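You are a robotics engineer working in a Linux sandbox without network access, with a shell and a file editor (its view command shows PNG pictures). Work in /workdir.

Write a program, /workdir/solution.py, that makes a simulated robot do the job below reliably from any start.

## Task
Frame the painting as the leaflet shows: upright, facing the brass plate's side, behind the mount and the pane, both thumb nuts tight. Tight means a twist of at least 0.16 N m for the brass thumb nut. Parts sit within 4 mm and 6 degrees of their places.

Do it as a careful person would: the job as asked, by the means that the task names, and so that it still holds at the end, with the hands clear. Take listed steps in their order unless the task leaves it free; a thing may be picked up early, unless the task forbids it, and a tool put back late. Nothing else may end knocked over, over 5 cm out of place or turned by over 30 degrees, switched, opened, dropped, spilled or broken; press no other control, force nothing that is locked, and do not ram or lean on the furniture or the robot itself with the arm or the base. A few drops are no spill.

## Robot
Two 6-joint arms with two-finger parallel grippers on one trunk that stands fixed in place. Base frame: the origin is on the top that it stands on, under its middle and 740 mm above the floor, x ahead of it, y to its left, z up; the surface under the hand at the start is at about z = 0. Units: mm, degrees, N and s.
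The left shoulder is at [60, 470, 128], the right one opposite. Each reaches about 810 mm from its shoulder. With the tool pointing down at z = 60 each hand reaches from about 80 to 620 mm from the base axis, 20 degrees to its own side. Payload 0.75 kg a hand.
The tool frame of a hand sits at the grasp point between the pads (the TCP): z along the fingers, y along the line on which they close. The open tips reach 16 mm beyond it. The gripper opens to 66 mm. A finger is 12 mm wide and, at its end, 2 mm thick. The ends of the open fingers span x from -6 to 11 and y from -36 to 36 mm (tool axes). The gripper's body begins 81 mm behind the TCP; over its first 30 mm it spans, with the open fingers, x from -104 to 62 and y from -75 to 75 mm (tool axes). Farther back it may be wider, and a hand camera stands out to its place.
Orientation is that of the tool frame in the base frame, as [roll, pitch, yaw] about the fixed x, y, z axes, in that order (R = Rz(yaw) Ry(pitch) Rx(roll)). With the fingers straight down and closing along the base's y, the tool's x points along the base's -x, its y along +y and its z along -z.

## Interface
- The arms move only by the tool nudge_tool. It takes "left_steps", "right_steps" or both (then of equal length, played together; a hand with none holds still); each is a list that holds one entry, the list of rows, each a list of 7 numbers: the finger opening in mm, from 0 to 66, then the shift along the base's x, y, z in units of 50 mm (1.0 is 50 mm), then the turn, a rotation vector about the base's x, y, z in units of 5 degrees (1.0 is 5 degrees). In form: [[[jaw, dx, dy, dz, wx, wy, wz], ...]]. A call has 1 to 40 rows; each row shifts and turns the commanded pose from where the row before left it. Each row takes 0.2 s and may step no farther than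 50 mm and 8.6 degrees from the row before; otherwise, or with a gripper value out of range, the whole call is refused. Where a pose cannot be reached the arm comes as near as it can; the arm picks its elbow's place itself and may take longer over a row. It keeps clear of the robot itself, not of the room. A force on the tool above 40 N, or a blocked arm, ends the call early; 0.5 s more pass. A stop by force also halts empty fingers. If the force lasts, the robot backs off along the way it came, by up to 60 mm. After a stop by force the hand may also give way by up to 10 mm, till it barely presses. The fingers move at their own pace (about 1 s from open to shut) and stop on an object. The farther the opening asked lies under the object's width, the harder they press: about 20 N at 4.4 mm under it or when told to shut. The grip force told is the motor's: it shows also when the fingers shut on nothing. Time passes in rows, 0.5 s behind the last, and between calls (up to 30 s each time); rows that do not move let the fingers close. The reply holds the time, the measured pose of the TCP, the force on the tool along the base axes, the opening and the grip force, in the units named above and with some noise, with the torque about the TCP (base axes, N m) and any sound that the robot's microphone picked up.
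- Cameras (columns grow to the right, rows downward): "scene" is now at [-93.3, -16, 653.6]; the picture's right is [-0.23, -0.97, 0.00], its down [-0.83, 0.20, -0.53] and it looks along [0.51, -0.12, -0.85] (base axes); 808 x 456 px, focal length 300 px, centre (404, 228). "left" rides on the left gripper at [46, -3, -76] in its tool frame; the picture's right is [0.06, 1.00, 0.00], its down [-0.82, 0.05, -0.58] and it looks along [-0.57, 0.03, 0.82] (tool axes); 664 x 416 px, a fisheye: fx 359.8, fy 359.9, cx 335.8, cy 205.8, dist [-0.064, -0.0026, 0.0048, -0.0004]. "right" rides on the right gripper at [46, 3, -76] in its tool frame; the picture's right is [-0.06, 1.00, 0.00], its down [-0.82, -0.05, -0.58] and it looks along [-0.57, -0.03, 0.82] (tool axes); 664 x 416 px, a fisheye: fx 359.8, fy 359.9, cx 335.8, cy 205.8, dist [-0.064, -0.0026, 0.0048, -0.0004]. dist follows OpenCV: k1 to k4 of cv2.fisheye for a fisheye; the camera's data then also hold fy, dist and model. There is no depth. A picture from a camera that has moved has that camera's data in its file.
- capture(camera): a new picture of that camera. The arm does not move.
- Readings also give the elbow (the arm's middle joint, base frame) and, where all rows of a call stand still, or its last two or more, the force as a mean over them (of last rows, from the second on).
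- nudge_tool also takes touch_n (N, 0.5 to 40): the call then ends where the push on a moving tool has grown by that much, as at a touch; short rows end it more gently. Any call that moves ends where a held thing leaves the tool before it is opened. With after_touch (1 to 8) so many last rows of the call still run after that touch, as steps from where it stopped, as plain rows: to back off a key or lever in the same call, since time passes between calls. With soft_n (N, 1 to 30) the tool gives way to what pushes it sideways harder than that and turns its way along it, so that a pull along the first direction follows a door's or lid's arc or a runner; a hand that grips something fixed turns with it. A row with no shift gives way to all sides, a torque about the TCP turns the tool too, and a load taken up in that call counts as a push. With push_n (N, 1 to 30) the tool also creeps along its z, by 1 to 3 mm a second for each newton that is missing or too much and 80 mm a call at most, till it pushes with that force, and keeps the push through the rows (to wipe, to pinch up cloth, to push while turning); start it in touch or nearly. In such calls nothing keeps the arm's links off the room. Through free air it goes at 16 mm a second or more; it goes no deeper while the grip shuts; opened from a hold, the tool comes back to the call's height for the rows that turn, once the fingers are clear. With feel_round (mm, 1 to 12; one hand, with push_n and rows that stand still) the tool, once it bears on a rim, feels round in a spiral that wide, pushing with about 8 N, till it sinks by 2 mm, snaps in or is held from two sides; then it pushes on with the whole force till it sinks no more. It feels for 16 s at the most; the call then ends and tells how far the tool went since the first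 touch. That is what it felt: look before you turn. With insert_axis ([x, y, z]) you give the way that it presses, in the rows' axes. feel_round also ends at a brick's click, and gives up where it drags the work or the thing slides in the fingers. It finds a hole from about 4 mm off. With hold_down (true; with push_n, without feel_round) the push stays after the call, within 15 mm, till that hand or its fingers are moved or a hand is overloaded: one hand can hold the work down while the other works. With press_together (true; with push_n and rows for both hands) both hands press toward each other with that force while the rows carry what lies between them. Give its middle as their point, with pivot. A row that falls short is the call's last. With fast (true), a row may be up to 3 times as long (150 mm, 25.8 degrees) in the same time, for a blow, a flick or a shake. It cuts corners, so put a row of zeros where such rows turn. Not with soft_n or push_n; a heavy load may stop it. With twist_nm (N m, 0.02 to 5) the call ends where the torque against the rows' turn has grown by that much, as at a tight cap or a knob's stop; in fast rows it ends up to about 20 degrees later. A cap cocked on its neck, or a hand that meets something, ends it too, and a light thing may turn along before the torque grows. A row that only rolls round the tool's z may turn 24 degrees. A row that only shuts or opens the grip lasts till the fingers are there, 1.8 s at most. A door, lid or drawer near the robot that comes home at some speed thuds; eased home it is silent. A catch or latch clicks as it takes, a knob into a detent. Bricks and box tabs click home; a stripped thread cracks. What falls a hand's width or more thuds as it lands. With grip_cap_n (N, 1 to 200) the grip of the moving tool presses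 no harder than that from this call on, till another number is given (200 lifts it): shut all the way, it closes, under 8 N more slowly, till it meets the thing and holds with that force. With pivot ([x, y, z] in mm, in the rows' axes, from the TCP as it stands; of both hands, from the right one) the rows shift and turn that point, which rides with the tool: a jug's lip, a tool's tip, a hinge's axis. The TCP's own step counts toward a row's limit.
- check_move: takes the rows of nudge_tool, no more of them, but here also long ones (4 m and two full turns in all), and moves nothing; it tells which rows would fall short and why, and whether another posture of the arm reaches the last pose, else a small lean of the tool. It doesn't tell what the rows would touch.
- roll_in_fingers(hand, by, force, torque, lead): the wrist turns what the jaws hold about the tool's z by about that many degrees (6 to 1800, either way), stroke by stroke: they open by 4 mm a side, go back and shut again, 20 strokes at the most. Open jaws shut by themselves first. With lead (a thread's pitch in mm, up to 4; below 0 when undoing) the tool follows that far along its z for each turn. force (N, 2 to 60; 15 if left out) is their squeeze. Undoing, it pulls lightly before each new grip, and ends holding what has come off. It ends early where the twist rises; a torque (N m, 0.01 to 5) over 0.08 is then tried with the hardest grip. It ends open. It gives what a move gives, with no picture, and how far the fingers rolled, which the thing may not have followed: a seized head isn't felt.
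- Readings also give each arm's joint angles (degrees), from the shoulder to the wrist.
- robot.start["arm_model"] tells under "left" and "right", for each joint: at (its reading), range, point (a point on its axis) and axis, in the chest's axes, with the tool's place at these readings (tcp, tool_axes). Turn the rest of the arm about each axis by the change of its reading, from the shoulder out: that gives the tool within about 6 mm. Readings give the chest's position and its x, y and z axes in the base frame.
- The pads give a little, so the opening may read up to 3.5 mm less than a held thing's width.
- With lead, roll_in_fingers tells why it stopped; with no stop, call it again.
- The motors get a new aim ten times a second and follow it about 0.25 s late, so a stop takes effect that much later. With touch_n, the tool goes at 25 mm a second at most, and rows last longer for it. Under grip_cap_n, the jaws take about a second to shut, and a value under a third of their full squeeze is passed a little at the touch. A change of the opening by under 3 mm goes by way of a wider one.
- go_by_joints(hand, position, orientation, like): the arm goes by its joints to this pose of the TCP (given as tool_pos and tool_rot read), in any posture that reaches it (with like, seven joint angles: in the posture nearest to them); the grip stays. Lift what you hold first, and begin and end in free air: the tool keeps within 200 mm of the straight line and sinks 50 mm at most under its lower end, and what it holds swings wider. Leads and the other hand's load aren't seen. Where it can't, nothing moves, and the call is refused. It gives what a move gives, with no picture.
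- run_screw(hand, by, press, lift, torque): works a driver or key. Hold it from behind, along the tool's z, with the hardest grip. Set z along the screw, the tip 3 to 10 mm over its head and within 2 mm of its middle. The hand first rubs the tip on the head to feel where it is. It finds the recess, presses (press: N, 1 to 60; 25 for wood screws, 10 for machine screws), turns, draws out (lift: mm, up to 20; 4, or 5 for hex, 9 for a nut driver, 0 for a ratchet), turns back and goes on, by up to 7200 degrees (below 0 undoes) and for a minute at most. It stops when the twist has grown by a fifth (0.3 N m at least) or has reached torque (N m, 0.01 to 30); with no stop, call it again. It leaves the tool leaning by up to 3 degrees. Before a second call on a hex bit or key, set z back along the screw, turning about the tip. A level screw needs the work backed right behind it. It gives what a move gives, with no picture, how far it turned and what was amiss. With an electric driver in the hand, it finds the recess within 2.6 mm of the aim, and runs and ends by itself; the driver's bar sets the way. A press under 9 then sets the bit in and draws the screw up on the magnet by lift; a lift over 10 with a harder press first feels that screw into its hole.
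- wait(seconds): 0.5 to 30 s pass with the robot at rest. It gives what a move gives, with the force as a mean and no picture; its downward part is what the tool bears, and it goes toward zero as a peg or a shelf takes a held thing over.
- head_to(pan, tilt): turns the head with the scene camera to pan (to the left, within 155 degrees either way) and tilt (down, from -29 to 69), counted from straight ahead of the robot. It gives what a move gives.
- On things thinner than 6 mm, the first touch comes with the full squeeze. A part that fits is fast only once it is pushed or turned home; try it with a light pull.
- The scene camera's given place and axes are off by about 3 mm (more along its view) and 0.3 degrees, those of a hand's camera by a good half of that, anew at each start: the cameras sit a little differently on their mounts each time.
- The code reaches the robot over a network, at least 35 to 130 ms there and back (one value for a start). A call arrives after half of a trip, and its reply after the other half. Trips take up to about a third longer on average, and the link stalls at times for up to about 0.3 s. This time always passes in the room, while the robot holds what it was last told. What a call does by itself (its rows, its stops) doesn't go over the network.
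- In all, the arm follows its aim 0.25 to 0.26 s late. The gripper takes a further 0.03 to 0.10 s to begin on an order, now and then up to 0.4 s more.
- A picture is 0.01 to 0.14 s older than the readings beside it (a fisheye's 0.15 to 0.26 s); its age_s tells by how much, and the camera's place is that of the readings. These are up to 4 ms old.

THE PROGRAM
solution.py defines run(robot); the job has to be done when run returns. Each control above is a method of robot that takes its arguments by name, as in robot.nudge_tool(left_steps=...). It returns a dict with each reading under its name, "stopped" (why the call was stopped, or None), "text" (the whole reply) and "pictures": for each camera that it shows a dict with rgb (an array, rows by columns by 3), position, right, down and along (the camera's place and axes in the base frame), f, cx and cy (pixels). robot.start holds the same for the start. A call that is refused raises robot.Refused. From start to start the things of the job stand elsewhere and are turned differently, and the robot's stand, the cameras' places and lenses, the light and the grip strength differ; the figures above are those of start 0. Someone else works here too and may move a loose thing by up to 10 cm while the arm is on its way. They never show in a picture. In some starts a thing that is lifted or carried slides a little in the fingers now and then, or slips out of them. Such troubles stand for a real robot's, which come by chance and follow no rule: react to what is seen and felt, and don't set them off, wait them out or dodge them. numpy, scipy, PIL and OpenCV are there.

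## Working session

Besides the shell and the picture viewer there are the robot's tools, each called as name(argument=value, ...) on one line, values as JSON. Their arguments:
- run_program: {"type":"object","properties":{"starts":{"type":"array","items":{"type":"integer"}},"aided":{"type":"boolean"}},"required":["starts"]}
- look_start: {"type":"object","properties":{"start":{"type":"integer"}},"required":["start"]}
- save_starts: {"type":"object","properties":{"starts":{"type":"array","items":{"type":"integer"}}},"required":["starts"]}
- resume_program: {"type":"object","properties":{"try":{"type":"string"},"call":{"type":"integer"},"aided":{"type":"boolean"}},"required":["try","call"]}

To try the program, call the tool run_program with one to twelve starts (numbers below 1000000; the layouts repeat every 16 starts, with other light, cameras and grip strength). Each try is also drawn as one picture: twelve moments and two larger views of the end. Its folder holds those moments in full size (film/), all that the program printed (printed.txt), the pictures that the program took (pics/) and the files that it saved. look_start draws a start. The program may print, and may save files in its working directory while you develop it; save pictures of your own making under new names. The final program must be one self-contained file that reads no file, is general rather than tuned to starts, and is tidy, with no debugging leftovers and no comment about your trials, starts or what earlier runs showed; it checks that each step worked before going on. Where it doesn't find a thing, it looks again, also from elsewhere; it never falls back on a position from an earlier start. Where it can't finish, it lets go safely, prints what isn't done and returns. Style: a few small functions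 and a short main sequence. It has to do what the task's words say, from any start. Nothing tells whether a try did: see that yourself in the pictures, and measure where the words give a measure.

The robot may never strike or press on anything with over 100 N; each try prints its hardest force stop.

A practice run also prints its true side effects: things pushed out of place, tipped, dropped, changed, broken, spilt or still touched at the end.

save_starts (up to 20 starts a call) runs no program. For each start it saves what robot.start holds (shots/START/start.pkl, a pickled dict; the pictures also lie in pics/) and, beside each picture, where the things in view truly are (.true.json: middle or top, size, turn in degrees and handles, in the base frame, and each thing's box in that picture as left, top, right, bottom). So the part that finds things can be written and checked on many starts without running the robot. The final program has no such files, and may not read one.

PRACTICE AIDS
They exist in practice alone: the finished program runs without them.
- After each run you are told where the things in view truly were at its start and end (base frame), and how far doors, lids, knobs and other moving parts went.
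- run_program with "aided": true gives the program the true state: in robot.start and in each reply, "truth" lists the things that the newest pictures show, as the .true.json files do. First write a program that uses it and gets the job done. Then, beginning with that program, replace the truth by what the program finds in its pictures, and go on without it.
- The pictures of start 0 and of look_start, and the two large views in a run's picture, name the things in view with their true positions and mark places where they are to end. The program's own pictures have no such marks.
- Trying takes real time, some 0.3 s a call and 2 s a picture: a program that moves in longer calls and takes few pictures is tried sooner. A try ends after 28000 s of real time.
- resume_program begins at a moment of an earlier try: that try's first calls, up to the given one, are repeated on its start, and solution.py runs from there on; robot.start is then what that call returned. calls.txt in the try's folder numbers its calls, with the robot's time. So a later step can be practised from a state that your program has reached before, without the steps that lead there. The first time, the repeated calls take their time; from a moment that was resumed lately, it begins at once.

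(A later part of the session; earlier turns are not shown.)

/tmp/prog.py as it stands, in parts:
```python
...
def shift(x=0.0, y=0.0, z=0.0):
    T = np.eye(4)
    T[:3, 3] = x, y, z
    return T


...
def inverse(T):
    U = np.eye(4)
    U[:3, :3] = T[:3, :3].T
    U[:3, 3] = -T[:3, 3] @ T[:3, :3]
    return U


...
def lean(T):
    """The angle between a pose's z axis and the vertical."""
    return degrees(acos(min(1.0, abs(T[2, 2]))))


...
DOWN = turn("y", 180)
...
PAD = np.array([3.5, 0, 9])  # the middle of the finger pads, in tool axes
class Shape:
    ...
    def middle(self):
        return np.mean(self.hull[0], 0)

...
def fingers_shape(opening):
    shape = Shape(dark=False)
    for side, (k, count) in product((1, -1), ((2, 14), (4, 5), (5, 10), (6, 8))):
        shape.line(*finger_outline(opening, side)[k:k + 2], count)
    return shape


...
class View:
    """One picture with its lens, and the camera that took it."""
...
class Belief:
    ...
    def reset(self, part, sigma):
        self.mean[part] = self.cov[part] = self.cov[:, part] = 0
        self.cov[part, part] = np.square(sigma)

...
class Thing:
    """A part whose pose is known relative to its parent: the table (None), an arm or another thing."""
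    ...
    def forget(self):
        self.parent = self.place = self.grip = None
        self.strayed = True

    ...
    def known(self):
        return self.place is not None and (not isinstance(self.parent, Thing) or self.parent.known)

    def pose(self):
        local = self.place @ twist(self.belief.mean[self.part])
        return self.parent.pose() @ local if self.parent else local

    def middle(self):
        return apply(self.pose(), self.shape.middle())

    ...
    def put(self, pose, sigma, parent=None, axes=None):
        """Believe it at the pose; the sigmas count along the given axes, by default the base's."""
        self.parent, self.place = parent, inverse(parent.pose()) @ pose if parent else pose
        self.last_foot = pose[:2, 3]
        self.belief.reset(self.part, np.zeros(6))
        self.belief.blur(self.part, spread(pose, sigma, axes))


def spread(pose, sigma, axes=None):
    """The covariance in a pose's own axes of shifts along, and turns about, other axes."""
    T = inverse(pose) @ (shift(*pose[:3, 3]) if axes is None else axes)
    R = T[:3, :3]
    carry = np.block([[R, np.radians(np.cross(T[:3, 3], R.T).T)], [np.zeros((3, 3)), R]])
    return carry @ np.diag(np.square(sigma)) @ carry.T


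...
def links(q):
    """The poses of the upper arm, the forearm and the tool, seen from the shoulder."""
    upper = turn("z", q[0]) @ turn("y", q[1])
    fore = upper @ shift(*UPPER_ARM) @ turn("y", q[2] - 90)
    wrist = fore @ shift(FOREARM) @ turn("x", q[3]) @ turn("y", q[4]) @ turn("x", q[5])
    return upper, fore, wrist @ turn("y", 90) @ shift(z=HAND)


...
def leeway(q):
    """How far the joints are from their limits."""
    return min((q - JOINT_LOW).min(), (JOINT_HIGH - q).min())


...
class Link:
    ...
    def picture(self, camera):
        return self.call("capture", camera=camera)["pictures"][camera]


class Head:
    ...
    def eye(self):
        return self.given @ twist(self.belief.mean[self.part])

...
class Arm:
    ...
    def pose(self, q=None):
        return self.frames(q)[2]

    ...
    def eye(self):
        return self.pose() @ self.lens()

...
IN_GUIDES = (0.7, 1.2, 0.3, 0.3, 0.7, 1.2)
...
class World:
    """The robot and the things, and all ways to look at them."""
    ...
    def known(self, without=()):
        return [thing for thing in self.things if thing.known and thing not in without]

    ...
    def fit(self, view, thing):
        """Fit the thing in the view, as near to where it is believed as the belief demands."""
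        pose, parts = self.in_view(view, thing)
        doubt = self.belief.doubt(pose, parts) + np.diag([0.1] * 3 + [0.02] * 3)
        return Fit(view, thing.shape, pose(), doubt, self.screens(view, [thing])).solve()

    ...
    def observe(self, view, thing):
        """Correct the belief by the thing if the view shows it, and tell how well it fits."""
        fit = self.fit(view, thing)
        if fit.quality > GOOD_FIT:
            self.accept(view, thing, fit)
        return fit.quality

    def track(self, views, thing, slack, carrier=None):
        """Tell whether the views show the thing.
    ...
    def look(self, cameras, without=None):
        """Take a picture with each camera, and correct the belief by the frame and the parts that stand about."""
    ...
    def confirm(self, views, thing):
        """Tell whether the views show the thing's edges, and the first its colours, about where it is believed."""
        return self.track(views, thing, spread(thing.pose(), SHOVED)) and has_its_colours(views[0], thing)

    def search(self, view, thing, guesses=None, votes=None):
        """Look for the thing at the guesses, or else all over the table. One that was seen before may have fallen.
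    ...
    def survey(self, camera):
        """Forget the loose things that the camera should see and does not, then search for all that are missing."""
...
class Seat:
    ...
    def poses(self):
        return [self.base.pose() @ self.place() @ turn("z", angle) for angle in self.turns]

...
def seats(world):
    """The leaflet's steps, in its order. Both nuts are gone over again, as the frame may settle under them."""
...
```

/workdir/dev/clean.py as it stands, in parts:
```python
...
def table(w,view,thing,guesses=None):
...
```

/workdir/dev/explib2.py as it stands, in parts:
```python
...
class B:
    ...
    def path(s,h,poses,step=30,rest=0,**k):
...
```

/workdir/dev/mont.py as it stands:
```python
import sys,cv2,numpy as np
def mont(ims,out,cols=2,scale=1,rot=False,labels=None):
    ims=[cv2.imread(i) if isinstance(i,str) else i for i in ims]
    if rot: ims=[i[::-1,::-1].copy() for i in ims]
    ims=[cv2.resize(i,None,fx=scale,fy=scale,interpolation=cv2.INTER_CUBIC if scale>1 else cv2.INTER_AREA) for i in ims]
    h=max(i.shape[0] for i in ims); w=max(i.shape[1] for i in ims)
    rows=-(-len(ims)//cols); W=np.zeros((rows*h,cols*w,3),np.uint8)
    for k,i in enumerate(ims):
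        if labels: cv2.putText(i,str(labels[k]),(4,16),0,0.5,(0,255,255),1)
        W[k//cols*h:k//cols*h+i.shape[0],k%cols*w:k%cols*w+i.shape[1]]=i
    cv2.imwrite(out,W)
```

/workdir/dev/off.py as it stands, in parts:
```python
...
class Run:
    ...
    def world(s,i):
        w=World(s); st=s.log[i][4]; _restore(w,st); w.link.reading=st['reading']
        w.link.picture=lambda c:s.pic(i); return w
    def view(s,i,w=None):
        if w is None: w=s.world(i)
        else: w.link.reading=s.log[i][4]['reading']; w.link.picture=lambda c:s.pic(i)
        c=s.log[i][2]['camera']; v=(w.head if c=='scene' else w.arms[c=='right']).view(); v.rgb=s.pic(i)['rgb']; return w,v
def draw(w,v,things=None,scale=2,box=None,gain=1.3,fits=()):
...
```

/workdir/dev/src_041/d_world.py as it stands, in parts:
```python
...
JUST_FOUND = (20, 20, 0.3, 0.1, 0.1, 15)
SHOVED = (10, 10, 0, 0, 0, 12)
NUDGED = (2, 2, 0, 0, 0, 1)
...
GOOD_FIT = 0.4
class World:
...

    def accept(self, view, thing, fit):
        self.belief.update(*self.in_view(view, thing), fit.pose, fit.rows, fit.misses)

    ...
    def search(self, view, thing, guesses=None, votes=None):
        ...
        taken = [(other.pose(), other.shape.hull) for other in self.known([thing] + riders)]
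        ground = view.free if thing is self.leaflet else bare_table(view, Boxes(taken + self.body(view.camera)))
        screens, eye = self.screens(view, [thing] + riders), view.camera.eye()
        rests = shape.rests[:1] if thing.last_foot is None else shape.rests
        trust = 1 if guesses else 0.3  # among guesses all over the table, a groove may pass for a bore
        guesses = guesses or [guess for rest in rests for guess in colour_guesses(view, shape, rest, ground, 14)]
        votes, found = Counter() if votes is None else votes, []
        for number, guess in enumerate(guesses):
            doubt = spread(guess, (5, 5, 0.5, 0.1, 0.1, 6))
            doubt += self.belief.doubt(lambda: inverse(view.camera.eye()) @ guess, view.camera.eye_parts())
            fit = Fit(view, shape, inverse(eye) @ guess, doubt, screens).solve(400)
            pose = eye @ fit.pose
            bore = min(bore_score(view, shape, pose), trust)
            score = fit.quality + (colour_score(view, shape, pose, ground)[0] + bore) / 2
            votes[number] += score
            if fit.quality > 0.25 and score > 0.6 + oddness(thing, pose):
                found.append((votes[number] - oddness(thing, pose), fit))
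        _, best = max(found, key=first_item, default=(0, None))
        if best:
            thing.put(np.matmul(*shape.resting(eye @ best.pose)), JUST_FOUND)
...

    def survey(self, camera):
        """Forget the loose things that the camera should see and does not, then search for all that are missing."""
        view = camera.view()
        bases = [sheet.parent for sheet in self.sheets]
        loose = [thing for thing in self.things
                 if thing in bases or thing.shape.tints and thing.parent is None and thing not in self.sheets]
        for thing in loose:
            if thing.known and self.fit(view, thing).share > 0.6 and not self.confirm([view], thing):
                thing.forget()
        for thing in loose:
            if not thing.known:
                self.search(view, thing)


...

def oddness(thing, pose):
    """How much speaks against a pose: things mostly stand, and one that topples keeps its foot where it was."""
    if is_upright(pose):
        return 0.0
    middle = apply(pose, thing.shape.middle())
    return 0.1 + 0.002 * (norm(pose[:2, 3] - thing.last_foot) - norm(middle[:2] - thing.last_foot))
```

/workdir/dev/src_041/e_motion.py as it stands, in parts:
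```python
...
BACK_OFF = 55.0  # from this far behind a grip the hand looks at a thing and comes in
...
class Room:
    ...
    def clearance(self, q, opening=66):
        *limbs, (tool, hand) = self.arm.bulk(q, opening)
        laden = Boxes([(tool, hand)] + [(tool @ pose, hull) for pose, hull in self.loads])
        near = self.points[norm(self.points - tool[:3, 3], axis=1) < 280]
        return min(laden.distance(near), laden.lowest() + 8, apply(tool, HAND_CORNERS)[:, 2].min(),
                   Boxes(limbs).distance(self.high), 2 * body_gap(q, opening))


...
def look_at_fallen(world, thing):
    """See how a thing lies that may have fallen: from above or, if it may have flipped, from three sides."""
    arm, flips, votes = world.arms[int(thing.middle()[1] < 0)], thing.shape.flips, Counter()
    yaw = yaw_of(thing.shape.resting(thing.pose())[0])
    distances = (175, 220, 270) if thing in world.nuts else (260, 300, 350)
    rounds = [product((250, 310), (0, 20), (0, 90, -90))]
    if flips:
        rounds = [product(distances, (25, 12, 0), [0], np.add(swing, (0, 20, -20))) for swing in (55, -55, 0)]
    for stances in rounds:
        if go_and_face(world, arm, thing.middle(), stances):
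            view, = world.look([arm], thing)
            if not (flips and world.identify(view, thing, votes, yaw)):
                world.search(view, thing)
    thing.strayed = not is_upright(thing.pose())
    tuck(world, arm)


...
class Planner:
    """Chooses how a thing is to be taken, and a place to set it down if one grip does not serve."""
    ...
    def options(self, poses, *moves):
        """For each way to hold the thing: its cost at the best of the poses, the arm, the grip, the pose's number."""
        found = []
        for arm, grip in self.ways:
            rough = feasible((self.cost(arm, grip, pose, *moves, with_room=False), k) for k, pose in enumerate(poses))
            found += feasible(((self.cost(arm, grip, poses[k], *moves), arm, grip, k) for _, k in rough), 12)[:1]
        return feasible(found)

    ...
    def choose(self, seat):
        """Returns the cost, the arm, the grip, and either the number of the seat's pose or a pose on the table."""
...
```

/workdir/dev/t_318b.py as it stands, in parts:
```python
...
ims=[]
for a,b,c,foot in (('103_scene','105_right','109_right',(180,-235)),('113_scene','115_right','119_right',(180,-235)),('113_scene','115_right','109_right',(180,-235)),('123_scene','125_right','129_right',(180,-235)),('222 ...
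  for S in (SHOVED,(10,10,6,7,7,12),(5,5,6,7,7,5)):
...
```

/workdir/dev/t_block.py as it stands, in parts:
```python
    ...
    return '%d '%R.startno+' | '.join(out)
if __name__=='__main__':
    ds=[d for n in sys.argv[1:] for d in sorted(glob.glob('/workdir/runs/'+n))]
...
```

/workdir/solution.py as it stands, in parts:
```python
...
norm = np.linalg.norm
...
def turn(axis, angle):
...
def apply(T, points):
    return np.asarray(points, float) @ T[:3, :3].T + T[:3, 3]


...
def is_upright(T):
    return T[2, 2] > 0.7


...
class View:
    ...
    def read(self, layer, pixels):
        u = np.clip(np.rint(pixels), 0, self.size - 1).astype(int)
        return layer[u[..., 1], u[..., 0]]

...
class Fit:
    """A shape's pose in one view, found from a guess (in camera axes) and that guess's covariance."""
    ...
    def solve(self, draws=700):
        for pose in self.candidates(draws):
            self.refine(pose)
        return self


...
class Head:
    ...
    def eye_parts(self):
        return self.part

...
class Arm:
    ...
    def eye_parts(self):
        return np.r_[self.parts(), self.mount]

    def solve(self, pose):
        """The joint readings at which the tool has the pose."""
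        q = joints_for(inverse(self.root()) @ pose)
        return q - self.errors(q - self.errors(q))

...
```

```bash
cd /workdir && cat dev/off.py && cat dev/t_fall.py && cat dev/build.sh && cat runs/041_start339/pics/114_right.json && cat runs/041_start339/pics/111_scene.json && sed -n 1,14p src/b_vision.py && sed -n 46,160p src/c_robot.py
```

```text
import sys,pickle,glob,json,time; sys.path[:0]=['/tmp','/workdir/dev']
import prog; from prog import *; from prog import _restore,_pp
from mont import mont
def truth(start):
    T=json.load(open(f'/workdir/shots/{start%16}/pics/000_scene.true.json'))['things']; return [(t['name'].split()[-1],tpose(t)) for t in T]
def tpose(t):
    n=t['name'].split()[-1]; x,y,_=t['centre']; P=shift(x,y,t['foot_top_z'][0])@turn('z',t['yaw']+(0 if n=='side' else 90))
    return P@shift({'side':4,'leaflet':-96.5}.get(n,0))
class Run:
    def __init__(s,name):
        s.dir=glob.glob(f'/workdir/runs/{name}')[0]; s.log={e[0]:e for e in pickle.load(open(s.dir+'/log.pkl','rb'))}
        s.startno=int(s.dir.split('start')[1].split('_')[0]); s.start=pickle.load(open('/workdir/shots/0/start.pkl','rb'))
        s.caps=[i for i,e in s.log.items() if e[1]=='capture']
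        s.files=[f for f in sorted(glob.glob(s.dir+'/pics/*.png'),key=lambda f:int(f.split('/')[-1].split('_')[0])) if not f.split('/')[-1].startswith('000')][-len(s.caps):]
    def pic(s,i):
        e=s.log[i]; p=dict(e[3]['pictures'][e[2]['camera']]); p['rgb']=cv2.imread(s.files[s.caps.index(i)])[...,::-1].copy(); return p
    def world(s,i):
        w=World(s); st=s.log[i][4]; _restore(w,st); w.link.reading=st['reading']
        w.link.picture=lambda c:s.pic(i); return w
    def view(s,i,w=None):
        if w is None: w=s.world(i)
        else: w.link.reading=s.log[i][4]['reading']; w.link.picture=lambda c:s.pic(i)
        c=s.log[i][2]['camera']; v=(w.head if c=='scene' else w.arms[c=='right']).view(); v.rgb=s.pic(i)['rgb']; return w,v
def draw(w,v,things=None,scale=2,box=None,gain=1.3,fits=()):
    im=cv2.resize(np.clip(v.rgb[...,::-1]*gain,0,255).astype(np.uint8),None,fx=scale,fy=scale,interpolation=cv2.INTER_CUBIC)
    F=[]
    for t in (w.known() if things is None else things):
        F.append(Fit(v,t.shape,inverse(v.camera.eye())@t.pose(),np.eye(6),w.screens(v,[t])))
    for f in F+list(fits):
        for u in f.edges(f.pose)[0]: cv2.circle(im,tuple(np.rint(((u+.5)*scale-.5)*16).astype(int).tolist()),12,(0,255,0) if f in F else (255,0,255),-1,cv2.LINE_AA,4)
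    if box is not None: b=(np.maximum(box,0)*scale).astype(int); im=im[b[1]:b[3],b[0]:b[2]]
    return im.copy()
def around(v,P,r): u=v.pixels(np.array(P,float)); return np.r_[u-r,u+r]
pp=_pp
from t_plan import *
import traceback
rng=np.random.default_rng(int(sys.argv[1]))
for it in range(int(sys.argv[2])):
    n=rng.integers(16); w=mk(n); S=seats(w); nut=int(it%4>0); out=[]; t0=time.time(); W=[0]
    if nut:
        for s,p in zip(S[:6],w.sides+w.sheets+[w.rail]): p.put(s.poses()[0],np.ones(6),w.plinth)
    k=rng.integers(2); parts=w.nuts if nut else w.sides; j=rng.integers(2); seat=S[6*nut+j]; t=parts[k]
    parts[1-k].put(S[6*nut+1-j].poses()[0],np.ones(6),w.plinth)
    for _ in range(50):
        rest=t.shape.rests[rng.integers(1,len(t.shape.rests))]; a=rng.uniform(0,360); P=turn('z',a)@rest
        d=turn('z',rng.uniform(0,360))[:2,0]*40 if nut else P[:2,2]*rng.uniform(55,85)
        P=shift(*t.pose()[:2,3]+d)@P
        if Boxes([(P,t.shape.hull)]).distance(Room(w,w.arms[0],[t]).points)>6: break
    if nut and lean(P)<10: P=shift(*P[:2,3])@turn('z',w.arms[int(P[1,3]<0)].bearing(P[:3,3]))@rest
    t.put(P,np.ones(6)); head='%d %s %s'%(n,t.name,pp(P))
    def call(control,**k):
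        for a in w.arms:
            if a.name+'_steps' in k:
                rows=np.array(k[a.name+'_steps'][0]); assert norm(rows[:,1:4],axis=1).max()<=1 and norm(rows[:,4:],axis=1).max()*5<=(8.6 if rows[:,1:4].any() else 24),rows
                setq(w,a,a.shoulder@links(a.command)[2]); w.link.reading[a.name+'_gripper_width']=a.jaw or W[0]
        return dict(w.link.reading,stopped='torque' if 'twist_nm' in k else None)
    w.link.call=call; w.look=lambda *a,**k:[0]; w.track=w.confirm=w.search=w.observe=w.survey=lambda *a:True; w.frame_seen=True; w.identify=lambda *a:(len(a)>2 and out.append("v")) or 1
    for a in w.arms: a.lag=lambda q,d:np.zeros(6); a.command=a.joints()
    op=prog.pick
    def pk(world,arm,thing,grip,r): W[0]=grip.width; out.append('%s%.0f'%(arm.name[0],lean(thing.pose()@grip.pose))); return op(world,arm,thing,grip,r)
    od=prog.put_down
    def pd(world,thing,place): out.append('>%.0f(%.0f,%.0f,%.0f)'%(lean(place@thing.grip.pose),*place[:2,3],place[2,2])); return od(world,thing,place)
    prog.pick=pk; prog.put_down=pd; seat.holds=lambda t:True
    for _ in range(7):
        try:
            if fill(w,seat): out.append('OK'); break
        except Trouble as e: out.append('!'+str(e)[4:24]+str([f.name for f in traceback.extract_tb(e.__traceback__)][3:]))
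    prog.pick=op; prog.put_down=od
    print(head,*out,'%.0fs'%(time.time()-t0),flush=True)
#!/bin/bash
# build.sh [extra.py ...]  -> solution.py with harness ; build.sh final -> clean
cd /workdir
if [ "$1" = final ]; then cat src/*.py > solution.py; else cat src/*.py "$@" dev/harness.py > solution.py; fi
cat src/*.py > /tmp/prog.py; grep -q '^def run' /tmp/prog.py || echo 'def run(robot): pass' >> /tmp/prog.py; cat dev/harness.py >> /tmp/prog.py
python3 -c "import ast;ast.parse(open('/workdir/solution.py').read())" && wc -l solution.py
{"position": [160.4, -234.0, 242.7], "right": [-0.914, 0.3957, 0.0899], "down": [0.3735, 0.7336, 0.5677], "along": [0.1587, 0.5524, -0.8184], "f": 359.8, "cx": 335.8, "cy": 205.8, "fy": 359.9, "dist": [-0.064, -0.0026, 0.0048, -0.0004], "model": "fisheye", "age_s": 0.218}{"position": [-87.9, -0.0, 657.6], "right": [0.0, -1.0, 0.0], "down": [-0.8198, 0.0, -0.5726], "along": [0.5726, 0.0, -0.8198], "f": 334.2, "cx": 404.0, "cy": 228.0, "age_s": 0.032}# ---------------------------------------------------------------- pictures

class View:
    """One picture with its lens, and the camera that took it."""

    def __init__(self, picture, camera):
        self.camera = camera
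        self.focal = np.array([picture["f"], picture.get("fy", picture["f"])])
        self.centre = np.array([picture["cx"], picture["cy"]])
        self.lens = picture["dist"] if picture.get("model") == "fisheye" else None
        self.image = cv2.GaussianBlur(np.asarray(picture["rgb"], np.float32), (0, 0), 0.7)
        self.size = np.array(self.image.shape[1::-1])
        self.free = np.zeros(self.image.shape[:2], np.uint8)
        self.free[4:-4, 4:-4] = 1
class Link:
    """The robot and its latest readings."""

    def __init__(self, robot):
        self.robot, self.reading = robot, robot.start

    def call(self, control, **arguments):
        try:
            reply = getattr(self.robot, control)(**arguments)
        except self.robot.Refused as refusal:
            raise Trouble(f"{control} was refused: {refusal}") from refusal
        if "left_tool_pos" in reply:
            self.reading = reply
        return reply

    def picture(self, camera):
        return self.call("capture", camera=camera)["pictures"][camera]


class Head:
    """The scene camera."""

    def __init__(self, link, belief):
        self.link, self.belief = link, belief
        self.part = belief.add([3, 3, 6, 0.3, 0.3, 0.3])
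        self.given = np.eye(4)

    def eye(self):
        return self.given @ twist(self.belief.mean[self.part])

    def eye_parts(self):
        return self.part

    def view(self):
        picture = self.link.picture("scene")
        u, _, v = np.linalg.svd(np.transpose([picture[axis] for axis in ("right", "down", "along")]))
        self.given[:3] = np.c_[u @ v, picture["position"]]
        return View(picture, self)


class Arm:
    """An arm with its hand camera. Poses are true ones: the readings with their errors taken out."""

    def __init__(self, name, link, belief):
        self.name, self.link, self.belief = name, link, belief
        self.side = 1 if name == "left" else -1
        self.shoulder = shift(60, 470 * self.side, 128)
        self.camera = (shift(46.5, -2.75 * self.side, -76) @ turn("z", -90 - 3.45 * self.side)
                       @ turn("x", 35.1) @ turn("z", 180))
        self.offsets = belief.add([2, 1, 1, 4, 2, 4])
        self.sag = belief.add([0.4, 0.4])
        self.play = belief.add(np.zeros(6))
        self.foot = belief.add([3, 3, 3, 0.5, 0.5, 0.5])
        self.mount = belief.add([1.2, 1.2, 2.5, 0.3, 0.3, 0.3])
        belief.update(self.pose, self.parts(), self.pose(), np.eye(6)[:3] / 8)
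        self.command, self.jaw, self.in_step = self.at_ease(), self.opening(), False

    def opening(self):
        return self.link.reading[self.name + "_gripper_width"]

    def joints(self):
        roll, pitch, yaw = self.link.reading[self.name + "_tool_rot"]
        place = self.link.reading[self.name + "_tool_pos"] - self.shoulder[:3, 3]
        return joints_for(shift(*place) @ turn("z", yaw) @ turn("y", pitch) @ turn("x", roll))

    @staticmethod
    def load(q):
        """The weight on the shoulder and on the elbow, as shares of their usual ones."""
        forearm = sin(radians(q[1] + q[2]))
        return np.array([0.95 * sin(radians(q[1] + 11)) + 0.68 * forearm, forearm])

    def errors(self, q):
        mean = self.belief.mean
        return mean[self.offsets] + mean[self.play] + np.r_[0, mean[self.sag] * self.load(q), 0, 0, 0]

    def root(self):
        return self.shoulder @ twist(self.belief.mean[self.foot])

    def frames(self, q=None):
        q = self.joints() if q is None else q
        return self.root() @ np.array(links(q + self.errors(q)))

    def pose(self, q=None):
        return self.frames(q)[2]

    def parts(self):
        return np.r_[self.offsets, self.sag, self.play, self.foot]

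    def eye(self):
        return self.pose() @ self.lens()

    def lens(self):
        return self.camera @ twist(self.belief.mean[self.mount])

    def eye_parts(self):
        return np.r_[self.parts(), self.mount]

    def solve(self, pose):
        """The joint readings at which the tool has the pose."""
        q = joints_for(inverse(self.root()) @ pose)
        return q - self.errors(q - self.errors(q))

    def bulk(self, q=None, opening=None):
        upper, fore, tool = self.frames(q)
        return [(upper, [((-35, -40, 30), (35, 40, 330)), ((0, -40, 265), (90, 40, 335))]),
                (fore, [((0, -35, -30), (FOREARM, 35, 30))]),
                (tool, hand_boxes(self.opening() if opening is None else opening))]

    def view(self):
        view = View(self.link.picture(self.name), self)
        for side in (1, -1):
            view.cover(apply(inverse(self.lens()), finger_outline(self.opening(), side)))
        return view

    def bearing(self, point):
```

```bash
cd /workdir && cat > dev/t_lean.py <<'EOF'
import sys; sys.path[:0]=['/tmp','/workdir/dev']
from off import *
class R:
    start=pickle.load(open('/workdir/shots/0/start.pkl','rb'))
def load(w,d,name,opening=66):
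    p=json.load(open(d+name+'.json')); p['rgb']=cv2.imread(d+name+'.png')[...,::-1].copy()
    c=name.split('_')[1]; w.link.picture=lambda _:p
    w.link.reading=dict(w.link.reading)
    for a in w.arms:
        if a.name==c:
            T=np.eye(4); u,_,v=np.linalg.svd(np.transpose([p[k] for k in('right','down','along')])); T[:3]=np.c_[u@v,p['position']]; T=T@inverse(a.camera)
        elif c=='scene' and not getattr(w,'keep',0): T=a.shoulder@links(np.array([a.side*0,-20,-10,0,90,0.]))[2]; T=shift(300,a.side*560,330)@DOWN
        else: continue
        w.link.reading[a.name+'_tool_pos']=T[:3,3]; w.link.reading[a.name+'_tool_rot']=Rotation.from_matrix(T[:3,:3]).as_euler('xyz',degrees=True); w.link.reading[a.name+'_gripper_width']=opening
    cam=w.head if c=='scene' else w.arms[c=='right']
    v=cam.view(); v.rgb=p['rgb']; return v
def prep(d,scene,cal):
    w=World(R); load(w,d,scene); w.survey(w.head)
    for k,n in enumerate(cal):
        v=load(w,d,n); arm=v.camera
        if k==0:
            f=Thing('fingers',fingers_shape(66),w.belief); f.put(arm.pose(),(0.4,0.3,0.7,0.3,0.3,0.3),arm,arm.pose()); w.observe(View(w.link.picture(0),arm),f); v=load(w,d,n)
        print(n,round(w.observe(v,w.plinth),2),end=' ')
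    return w
def desc(t): 
    P=t.pose(); return 'mid %s up %s yaw %.0f'%(np.round(t.middle(),1),np.round(P[2,:3],2),degrees(atan2(P[1,2],P[0,2])))
if __name__=='__main__':
    d='/workdir/runs/041_start339/pics/'
    w=prep(d,'010_scene',['026_right','029_right','032_right','034_right'])
    for t in w.known(): print(t.name,desc(t))
    S=seats(w); a,b=sorted(w.sides,key=lambda s:-s.middle()[0]); a.put(S[0].poses()[0],IN_GUIDES,w.plinth); b.forget()
    pickle.dump((w.belief.mean,w.belief.cov),open('/tmp/b.pkl','wb'))
    ims=[]
    for sc,far,near in (('111_scene','114_right',['119_right']),('122_scene','124_right',['128_right','131_right']),('134_scene','136_right',['140_right'])):
        b.forget(); v=load(w,d,sc); w.survey(w.head); print(sc,desc(b))
        w.belief.reset(w.arms[1].play,PLAY) if 'PLAY' in globals() else 0
        v=load(w,d,far); w.look([w.arms[1]],b); f=w.search(v,b); print(far,f and round(f.quality,2),desc(b)); ims.append(draw(w,v,[b],1))
        for sig in [(4,4,6,7,7,4)]:
            ok=w.track([v],b,spread(b.pose(),sig,shift(*b.middle()))); print(' tilt',ok,round(w.fit(v,b).quality,2),desc(b))
        ims.append(draw(w,v,[b],1))
        for n in near[:1]:
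            v=load(w,d,n); print(' ',n,w.confirm([v],b),round(w.fit(v,b).quality,2),desc(b)); ims.append(draw(w,v,[b],1))
    cv2.imwrite('/tmp/lean.png',np.vstack([np.hstack(ims[i:i+3]) for i in range(0,len(ims),3)]))
EOF
grep -n "play" src/*.py; dev/build.sh final; time python3 dev/t_lean.py
```

```text
src/c_robot.py:97:        self.play = belief.add(np.zeros(6))
src/c_robot.py:119:        return mean[self.offsets] + mean[self.play] + np.r_[0, mean[self.sag] * self.load(q), 0, 0, 0]
src/c_robot.py:132:        return np.r_[self.offsets, self.sag, self.play, self.foot]
src/c_robot.py:219:        self.belief.reset(self.play, np.full(6, 0.05))
1941 solution.py
026_right 0.79 029_right 0.78 032_right 0.74 034_right 0.75 plinth mid [280.3  -2.5   9.9] up [-0.  0.  1.] yaw -62
leaflet mid [ 528.1 -237.5   16.6] up [-0. -0.  1.] yaw 38
block mid [213.4 262.9  15. ] up [-0.  0.  1.] yaw -89
painting mid [166.4 291.5  65. ] up [-0.  0.  1.] yaw -89
mount mid [260.4 234.3  65. ] up [-0.  0.  1.] yaw -89
pane mid [213.4 262.9  65. ] up [-0.  0.  1.] yaw -89
top rail mid [ 344.1 -316.6   10.4] up [-0.  0.  1.] yaw -75
side mid [ 201.8 -189.2   52. ] up [-0.  0.  1.] yaw 100
side mid [ 124.2 -153.8   52. ] up [0. 0. 1.] yaw -155
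thumb nut mid [ 199.  -322.3   10.5] up [ 0. -0.  1.] yaw 162
thumb nut mid [ 188.9 -398.4   10.5] up [ 0. -0.  1.] yaw 134
111_scene mid [ 196.3 -134.1   12.5] up [1. 0. 0.] yaw 14
114_right None mid [ 197.2 -134.4   12.5] up [1. 0. 0.] yaw 14
 tilt False 0.29 mid [ 197.2 -134.4   12.5] up [1. 0. 0.] yaw 14
  119_right False 0.27 mid [ 197.2 -134.4   12.5] up [1. 0. 0.] yaw 14
122_scene mid [ 197.2 -134.4   12.5] up [1. 0. 0.] yaw 14
124_right 0.5 mid [ 193.4 -134.    12.5] up [ 1. -0.  0.] yaw 23
 tilt True 0.52 mid [ 193.5 -134.    12.6] up [ 1. -0.  0.] yaw 23
  128_right True 0.47 mid [ 193.4 -134.4   12.6] up [ 1. -0.  0.] yaw 16
134_scene mid [ 197.6 -134.5   12.5] up [1. 0. 0.] yaw 14
136_right None mid [ 197.7 -134.6   12.5] up [1. 0. 0.] yaw 14
 tilt False 0.34 mid [ 197.7 -134.6   12.5] up [1. 0. 0.] yaw 14
  140_right False 0.17 mid [ 197.7 -134.6   12.5] up [1. 0. 0.] yaw 14
real	0m55.300s
user	0m56.878s
sys	0m0.689s
```

```bash
cd /workdir && python3 - <<'EOF'
p='src/d_world.py'; s=open(p).read()
s=s.replace('''SHOVED = (10''','''PROPPED = (6, 6, 2, 3, 3, 6)
SHOVED = (10''')
s=s.replace('''    def accept(self, view, thing, fit):
''','''    def fit_near(self, view, shape, guess, doubt, screens):
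        doubt = doubt + self.belief.doubt(lambda: inverse(view.camera.eye()) @ guess, view.camera.eye_parts())
        return Fit(view, shape, inverse(view.camera.eye()) @ guess, doubt, screens).solve(400)

    def accept(self, view, thing, fit):
''')
s=s.replace('''            doubt = spread(guess, (5, 5, 0.5, 0.1, 0.1, 6))
            doubt += self.belief.doubt(lambda: inverse(view.camera.eye()) @ guess, view.camera.eye_parts())
            fit = Fit(view, shape, inverse(eye) @ guess, doubt, screens).solve(400)
''','''            fit = self.fit_near(view, shape, guess, spread(guess, (5, 5, 0.5, 0.1, 0.1, 6)), screens)
''')
s=s.replace('''    def survey(self, camera):
''','''    def find_slope(self, view, side):
        """Believe that a fallen side has one end up on something, if that fits the view clearly better."""
        middle, screens = shift(*side.middle()), self.screens(view, [side])
        fits = [(self.fit_near(view, side.shape, guess, spread(guess, PROPPED, middle), screens), guess)
                for guess in sloping_poses(side)]
        best, guess = max(fits, key=lambda pair: pair[0].quality)
        if best.quality > max(self.fit(view, side).quality + 0.08, GOOD_FIT):
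            side.put(guess, PROPPED, axes=middle)
            self.accept(view, side, best)

    def survey(self, camera):
''')
s=s.replace('''def oddness(thing, pose):
''','''def sloping_poses(side):
    """The poses of a lying side, on any of its faces, with only one end on the table."""
    x, y = side.pose()[:2, 2]
    spot = shift(*side.middle()[:2]) @ turn("z", degrees(atan2(y, x)))
    poses = [spot @ turn("y", 90 + s * slope) @ turn("z", roll) @ shift(*-side.shape.middle())
             for s, slope, roll in product((1, -1), (6, 12, 18), range(0, 360, 90))]
    return [shift(z=-apply(pose, side.shape.skin)[:, 2].min()) @ pose for pose in poses]


def oddness(thing, pose):
''')
open(p,'w').write(s)
p='src/e_motion.py'; s=open(p).read()
s=s.replace('''                world.search(view, thing)
    thing.strayed''','''                world.search(view, thing)
            if thing in world.sides and not is_upright(thing.pose()):
                world.find_slope(view, thing)
    thing.strayed''')
open(p,'w').write(s)
EOF
cp solution.py /tmp/keep.py; dev/build.sh final; cp /tmp/keep.py solution.py; nproc
cat > dev/t_lean2.py <<'EOF'
from t_lean import *
d='/workdir/runs/%s/pics/'%sys.argv[1]; first,cal,sc,far,near=sys.argv[2],sys.argv[3].split(','),sys.argv[4],sys.argv[5],sys.argv[6].split(',')
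seated=int(sys.argv[7]); at=np.array(eval(sys.argv[8]))
w=prep(d,first+'_scene',[c+'_right' for c in cal]); S=seats(w); b,a=sorted(w.sides,key=lambda s:norm(s.middle()[:2]-at))
if seated: a.put(S[0].poses()[0],IN_GUIDES,w.plinth)
b.forget(); v=load(w,d,sc+'_scene'); w.survey(w.head); o=['\n'+sc,desc(b)]
v=load(w,d,far+'_right'); w.look([w.arms[1]],b); f=w.search(v,b); o+=['\n',far,f and round(f.quality,2),round(w.fit(v,b).quality,2),desc(b)]
Q=[]; fn=w.fit_near; w.fit_near=lambda *a:(Q.append(fn(*a)),Q[-1])[1]
t=time.time(); w.find_slope(v,b); o+=['\n slope %.1fs'%(time.time()-t),np.round(sorted([q.quality for q in Q])[-4:],2),round(w.fit(v,b).quality,2),desc(b)]; ims=[draw(w,v,[b],1)]
plan=Planner(w,b).choose(S[seated]); o+=['\n plan',round(plan[0],1)]+([pp(b.pose()@plan[2].pose),pp(plan[3])] if plan[1] else [])
for n,op in zip(near,(66,46)):
    v=load(w,d,n+'_right',op); w.look([w.arms[1]],b); o+=['\n ',n,w.confirm([v],b),round(w.fit(v,b).quality,2),desc(b)]; ims.append(draw(w,v,[b],1))
print(*o); cv2.imwrite('/tmp/lean_%s.png'%far,np.hstack(ims[:2]))
EOF
export OMP_NUM_THREADS=1 OPENBLAS_NUM_THREADS=1
time (for a in "111 114 119" "122 124 128,131" "134 136 140" "154 156 160,162"; do python3 dev/t_lean2.py 041_start339 010 026,029,032,034 $a 1 "(126,-151)" & done; wait); ls runs/041_start344/pics | grep png | sed -n 4,45p | tr '\n' ' '
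```

```text
1965 solution.py
2
026_right 0.79 029_right 0.78 032_right 0.74 034_right 0.75 
134 mid [ 196.  -134.1   12.5] up [1. 0. 0.] yaw 14 
 136 None 0.34 mid [ 196.7 -134.8   12.5] up [1. 0. 0.] yaw 14 
 slope 3.8s [0.53 0.59 0.6  0.6 ] 0.64 mid [ 192.3 -131.    18.6] up [-0.98  0.07  0.18] yaw 19 
 plan 10.2 [206.4 -126.8 30.3 | -176.0 -10.2 19.0] [175.0 74.0 8.5 | -150.0 90.0 0.0] 
  140 False 0.36 mid [ 192.  -131.    18.6] up [-0.98  0.07  0.18] yaw 19
026_right 0.79 029_right 0.78 032_right 0.74 034_right 0.75 
111 mid [ 196.3 -134.1   12.5] up [1. 0. 0.] yaw 14 
 114 None 0.29 mid [ 197.2 -134.4   12.5] up [1. 0. 0.] yaw 14 
 slope 4.1s [0.57 0.6  0.65 0.66] 0.68 mid [ 192.8 -131.7   20.7] up [ 0.98 -0.07  0.19] yaw 19 
 plan 9.7 [206.7 -127.6 32.7 | -175.9 -11.0 18.8] [175.0 74.0 16.5 | -30.0 -90.0 0.0] 
  119 True 0.5 mid [ 194.2 -130.5   21.5] up [ 0.98 -0.07  0.18] yaw 19
026_right 0.79 029_right 0.78 032_right 0.74 034_right 0.75 
154 mid [ 196.1 -134.1   12.5] up [1. 0. 0.] yaw 14 
 156 None 0.34 mid [ 196.7 -134.8   12.5] up [1. 0. 0.] yaw 14 
 slope 4.2s [0.57 0.62 0.63 0.65] 0.65 mid [ 192.9 -133.    23.2] up [-0.97  0.02  0.24] yaw 17 
 plan inf 
  160 True 0.74 mid [ 192.6 -132.5   23.6] up [-0.97  0.02  0.23] yaw 18 
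  162 True 0.65 mid [ 192.6 -132.5   23.8] up [-0.97  0.02  0.23] yaw 18
026_right 0.79 029_right 0.78 032_right 0.74 034_right 0.75 
122 mid [ 196.6 -134.    12.5] up [1. 0. 0.] yaw 14 
 124 0.52 0.5 mid [ 193.5 -134.    12.5] up [ 1. -0.  0.] yaw 23 
 slope 4.3s [0.59 0.6  0.63 0.63] 0.64 mid [ 192.5 -131.5   20.7] up [ 0.98 -0.06  0.18] yaw 19 
 plan 9.8 [206.6 -127.2 32.4 | -176.6 -10.1 19.3] [175.0 74.0 16.5 | -30.0 -90.0 0.0] 
  128 True 0.51 mid [ 194.3 -132.3   21.6] up [ 0.98 -0.06  0.16] yaw 17 
  131 True 0.47 mid [ 194.5 -132.1   22.1] up [ 0.98 -0.06  0.16] yaw 17
010_scene.png 013_left.png 014_left.png 016_left.png 019_left.png 021_left.png 026_right.png 027_right.png 029_right.png 032_right.png 034_right.png 038_scene.png 041_right.png 043_right.png 052_right.png 053_scene.png 062_scene.png 065_right.png 067_right.png 074_right.png 075_scene.png 079_left.png 080_right.png 082_left.png 083_right.png 085_left.png 086_right.png 089_left.png 091_left.png 093_left.png 095_left.png 098_left.png 101_left.png 102_right.png 107_scene.png 109_right.png 115_right.png 117_right.png 123_right.png 124_scene.png 127_right.png 129_scene.png 
real	1m12.872s
user	2m16.583s
sys	0m1.854s
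```

```bash
cd /workdir && sed -n 1,32p src/e_motion.py && cat > dev/t_lean3.py <<'EOF'
from t_lean import *
d='/workdir/runs/041_start339/pics/'
w=prep(d,'010_scene',['026_right','029_right','032_right','034_right']); S=seats(w); b,a=sorted(w.sides,key=lambda s:norm(s.middle()[:2]-(126,-151)))
a.put(S[0].poses()[0],IN_GUIDES,w.plinth); load(w,d,'111_scene')
for slope,roll,yaw in ((13.5,0,18),(14,0,17),(16,0,18),(10.5,0,19),(13.5,180,18)):
    P=shift(192.6,-132.6,23.5)@turn('z',yaw)@turn('y',90-slope)@turn('z',roll)@shift(*-b.shape.middle()); b.put(P,np.ones(6))
    pl=Planner(w,b); takes=pl.options([P]); print('\n',slope,desc(b),len(pl.ways))
    for c,arm,g,_ in takes: print('  ',round(c,1),arm.name,pp(g.pose@shift(*PAD)))
    if slope==14:
        for arm,g in pl.ways:
            if arm.name=='right':
                tool=P@g.pose; qs=[arm.solve(p) for p in (shift(z=35)@tool,tool,tool@shift(z=-BACK_OFF))]
                print('     ',pp(tool),[round(leeway(q)) for q in qs],[round(pl.rooms[arm].clearance(q,g.opening),1) for q in qs])
    plan=pl.choose(S[1]); print('  plan',plan[0],plan[1] and (pp(P@plan[2].pose),pp(plan[3])))
EOF
python3 dev/t_lean3.py
```

```text
# ---------------------------------------------------------------- getting about

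BACK_OFF = 55.0  # from this far behind a grip the hand looks at a thing and comes in
HAND_CORNERS = skin(HAND_BODY, 200)
SHOULDER_AXIS = grid([0], [0], range(-120, 60, 15))


def body_gap(q, opening):
    """About how much nearer to its own shoulder the robot would let the hand come."""
    return Boxes([(links(q)[2], hand_boxes(opening))]).distance(SHOULDER_AXIS) - 92


class Room:
    """The free space round an arm."""

    def __init__(self, world, arm, without=()):
        self.arm = arm
        things = world.known(without)
        self.loads = [(inverse(arm.pose()) @ thing.pose(), thing.shape.hull) for thing in things if thing.parent is arm]
        self.points = np.vstack([apply(thing.pose(), thing.shape.skin) for thing in things if thing.parent is not arm]
                                + [apply(pose, skin(boxes, 45)) for pose, boxes in world.body(arm)])
        self.high = self.points[self.points[:, 2] > 150]

    def clearance(self, q, opening=66):
        *limbs, (tool, hand) = self.arm.bulk(q, opening)
        laden = Boxes([(tool, hand)] + [(tool @ pose, hull) for pose, hull in self.loads])
        near = self.points[norm(self.points - tool[:3, 3], axis=1) < 280]
        return min(laden.distance(near), laden.lowest() + 8, apply(tool, HAND_CORNERS)[:, 2].min(),
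                   Boxes(limbs).distance(self.high), 2 * body_gap(q, opening))


def raised(arm, q, height, pull):
026_right 0.79 029_right 0.78 032_right 0.74 034_right 0.75 
 13.5 mid [ 192.6 -132.6   23.5] up [-0.97  0.    0.23] yaw 18 52
   1.5 right [-4.0 0.0 72.0 | 180.0 -90.0 0.0]
   1.9 right [-4.0 0.0 52.0 | 180.0 -90.0 0.0]
   2.2 right [-4.0 0.0 20.0 | -0.0 90.0 0.0]
   2.2 right [-4.0 0.0 20.0 | 180.0 -90.0 0.0]
   2.3 right [-4.0 0.0 52.0 | 0.0 70.0 0.0]
   2.3 right [-4.0 0.0 52.0 | 0.0 -70.0 180.0]
   2.5 right [-4.0 0.0 84.0 | 0.0 70.0 0.0]
   2.5 right [-4.0 0.0 84.0 | 0.0 -70.0 180.0]
   2.7 right [-4.0 0.0 20.0 | 0.0 70.0 0.0]
   2.7 right [-4.0 0.0 20.0 | 0.0 -70.0 180.0]
   2.8 right [-4.0 0.0 84.0 | 180.0 -90.0 0.0]
  plan inf None

 14 mid [ 192.6 -132.6   23.5] up [-0.97  0.    0.24] yaw 17 52
   1.4 right [-4.0 0.0 72.0 | 180.0 -90.0 0.0]
   1.9 right [-4.0 0.0 52.0 | 180.0 -90.0 0.0]
   2.2 right [-4.0 0.0 20.0 | -0.0 90.0 0.0]
   2.2 right [-4.0 0.0 20.0 | 180.0 -90.0 0.0]
   2.4 right [-4.0 0.0 52.0 | 0.0 70.0 0.0]
   2.4 right [-4.0 0.0 52.0 | 0.0 -70.0 180.0]
   2.5 right [-4.0 0.0 84.0 | 0.0 70.0 0.0]
   2.5 right [-4.0 0.0 84.0 | 0.0 -70.0 180.0]
   2.7 right [-4.0 0.0 84.0 | 180.0 -90.0 0.0]
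   2.7 right [-4.0 0.0 20.0 | 0.0 70.0 0.0]
   2.7 right [-4.0 0.0 20.0 | 0.0 -70.0 180.0]
      [232.1 -120.5 33.9 | -180.0 -48.0 -163.0] [13, 17, 6] [np.float64(0.0), np.float64(0.0), np.float64(0.0)]
      [231.5 -120.7 35.2 | -180.0 -40.0 -163.0] [20, 24, 14] [np.float64(0.0), np.float64(0.0), np.float64(0.0)]
      [226.4 -122.3 39.7 | 180.0 40.0 17.0] [15, 13, 14] [np.float64(0.0), np.float64(0.0), np.float64(0.0)]
      [227.6 -121.9 39.1 | 180.0 48.0 17.0] [13, 12, 6] [np.float64(0.0), np.float64(0.0), np.float64(0.0)]
      [228.7 -121.6 38.4 | 180.0 56.0 17.0] [6, 10, -1] [np.float64(0.0), np.float64(0.0), np.float64(0.0)]
      [230.0 -121.2 37.4 | 180.0 66.0 17.0] [-2, 1, -11] [np.float64(0.0), np.float64(0.0), np.float64(0.0)]
      [217.4 -125.0 35.5 | -180.0 -21.0 -163.0] [38, 40, 34] [np.float64(0.0), np.float64(0.0), np.float64(0.0)]
      [216.1 -125.4 36.5 | -180.0 -11.0 -163.0] [47, 45, 43] [np.float64(0.0), np.float64(0.0), np.float64(0.0)]
      [214.7 -125.9 37.3 | -180.0 -1.0 -163.0] [49, 43, 52] [np.float64(0.0), np.float64(0.0), np.float64(6.1)]
      [212.3 -126.6 37.9 | -180.0 14.0 -163.0] [38, 32, 41] [np.float64(8.7), np.float64(0.0), np.float64(29.7)]
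      [205.8 -128.6 36.2 | 180.0 -14.0 17.0] [38, 31, 41] [np.float64(25.4), np.float64(21.7), np.float64(47.4)]
      [208.0 -127.9 37.4 | 180.0 1.0 17.0] [30, 30, 30] [np.float64(1.5), np.float64(0.0), np.float64(14.3)]
      [209.5 -127.4 37.8 | 180.0 11.0 17.0] [24, 23, 23] [np.float64(0.0), np.float64(0.0), np.float64(0.6)]
      [211.1 -126.9 38.0 | 180.0 21.0 17.0] [19, 18, 19] [np.float64(0.0), np.float64(0.0), np.float64(0.0)]
      [164.1 -141.3 25.3 | -180.0 14.0 -163.0] [36, 29, 40] [np.float64(36.0), np.float64(14.7), np.float64(58.4)]
      [160.9 -142.3 25.2 | -180.0 34.0 -163.0] [34, 29, 38] [np.float64(48.3), np.float64(13.3), np.float64(58.9)]
      [155.3 -144.0 21.3 | 180.0 -34.0 17.0] [34, 29, 38] [np.float64(48.3), np.float64(13.3), np.float64(58.9)]
      [157.6 -143.3 23.6 | 180.0 -14.0 17.0] [36, 29, 39] [np.float64(49.7), np.float64(14.7), np.float64(67.8)]
      [193.8 -132.2 33.1 | -180.0 14.0 -163.0] [37, 31, 41] [np.float64(13.4), np.float64(0.0), np.float64(35.1)]
      [190.6 -133.2 32.9 | -180.0 34.0 -163.0] [32, 28, 37] [np.float64(55.6), np.float64(21.1), np.float64(65.6)]
      [185.0 -134.9 29.0 | 180.0 -34.0 17.0] [32, 28, 37] [np.float64(55.6), np.float64(21.1), np.float64(64.4)]
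      [187.3 -134.2 31.4 | 180.0 -14.0 17.0] [37, 30, 40] [np.float64(41.5), np.float64(22.4), np.float64(60.5)]
      [223.5 -123.2 40.8 | -180.0 14.0 -163.0] [38, 32, 42] [np.float64(8.7), np.float64(0.0), np.float64(29.7)]
      [220.3 -124.1 40.7 | -180.0 34.0 -163.0] [31, 26, 35] [np.float64(38.1), np.float64(16.2), np.float64(68.1)]
      [214.7 -125.8 36.7 | 180.0 -34.0 17.0] [31, 26, 35] [np.float64(38.1), np.float64(16.2), np.float64(68.1)]
      [217.0 -125.2 39.1 | 180.0 -14.0 17.0] [38, 32, 41] [np.float64(19.6), np.float64(10.2), np.float64(40.3)]
  plan inf None

 16 mid [ 192.6 -132.6   23.5] up [-0.96  0.    0.28] yaw 18 52
   1.4 right [-4.0 0.0 72.0 | 180.0 -90.0 0.0]
   2.0 right [-4.0 0.0 52.0 | 180.0 -90.0 0.0]
   2.3 right [-4.0 0.0 84.0 | 180.0 -90.0 0.0]
   2.3 right [-4.0 0.0 20.0 | -0.0 90.0 0.0]
   2.3 right [-4.0 0.0 20.0 | 180.0 -90.0 0.0]
   2.4 right [-4.0 0.0 52.0 | 0.0 70.0 0.0]
   2.4 right [-4.0 0.0 52.0 | 0.0 -70.0 180.0]
   2.5 right [-4.0 0.0 84.0 | 0.0 70.0 0.0]
   2.5 right [-4.0 0.0 84.0 | 0.0 -70.0 180.0]
   2.9 right [-4.0 0.0 20.0 | 0.0 -70.0 180.0]
   2.9 right [-4.0 0.0 20.0 | 0.0 70.0 0.0]
   25.9 right [-4.0 0.0 72.0 | 180.0 -75.0 -0.0]
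  plan inf None

 10.5 mid [ 192.6 -132.6   23.5] up [-0.98  0.    0.18] yaw 19 48
   1.6 right [-4.0 0.0 72.0 | 180.0 -90.0 0.0]
   1.9 right [-4.0 0.0 52.0 | 180.0 -90.0 0.0]
   2.0 right [-4.0 0.0 20.0 | -0.0 90.0 0.0]
   2.0 right [-4.0 0.0 20.0 | 180.0 -90.0 0.0]
   2.3 right [-4.0 0.0 52.0 | 0.0 70.0 0.0]
   2.3 right [-4.0 0.0 52.0 | 0.0 -70.0 180.0]
   2.5 right [-4.0 0.0 20.0 | 0.0 70.0 0.0]
   2.5 right [-4.0 0.0 20.0 | 0.0 -70.0 180.0]
   2.5 right [-4.0 0.0 84.0 | 0.0 70.0 0.0]
   2.5 right [-4.0 0.0 84.0 | 0.0 -70.0 180.0]
   5.1 right [-4.0 0.0 84.0 | 180.0 -90.0 0.0]
  plan 10.142239118655027 ('[206.4 -127.9 35.4 | 180.0 -10.5 19.0]', '[175.0 74.0 8.5 | -150.0 90.0 0.0]')

 13.5 mid [ 192.6 -132.6   23.5] up [0.97 0.   0.23] yaw 18 52
   1.5 right [-4.0 0.0 72.0 | 0.0 -90.0 0.0]
   1.9 right [-4.0 0.0 52.0 | 0.0 -90.0 0.0]
   2.2 right [-4.0 0.0 20.0 | -180.0 90.0 0.0]
   2.2 right [-4.0 0.0 20.0 | 0.0 -90.0 0.0]
   2.3 right [-4.0 0.0 52.0 | 0.0 70.0 180.0]
   2.3 right [-4.0 0.0 52.0 | 0.0 -70.0 0.0]
   2.5 right [-4.0 0.0 84.0 | 0.0 70.0 180.0]
   2.5 right [-4.0 0.0 84.0 | 0.0 -70.0 0.0]
   2.7 right [-4.0 0.0 20.0 | 0.0 70.0 180.0]
   2.7 right [-4.0 0.0 20.0 | 0.0 -70.0 0.0]
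   2.8 right [-4.0 0.0 84.0 | 0.0 -90.0 0.0]
  plan inf None
```

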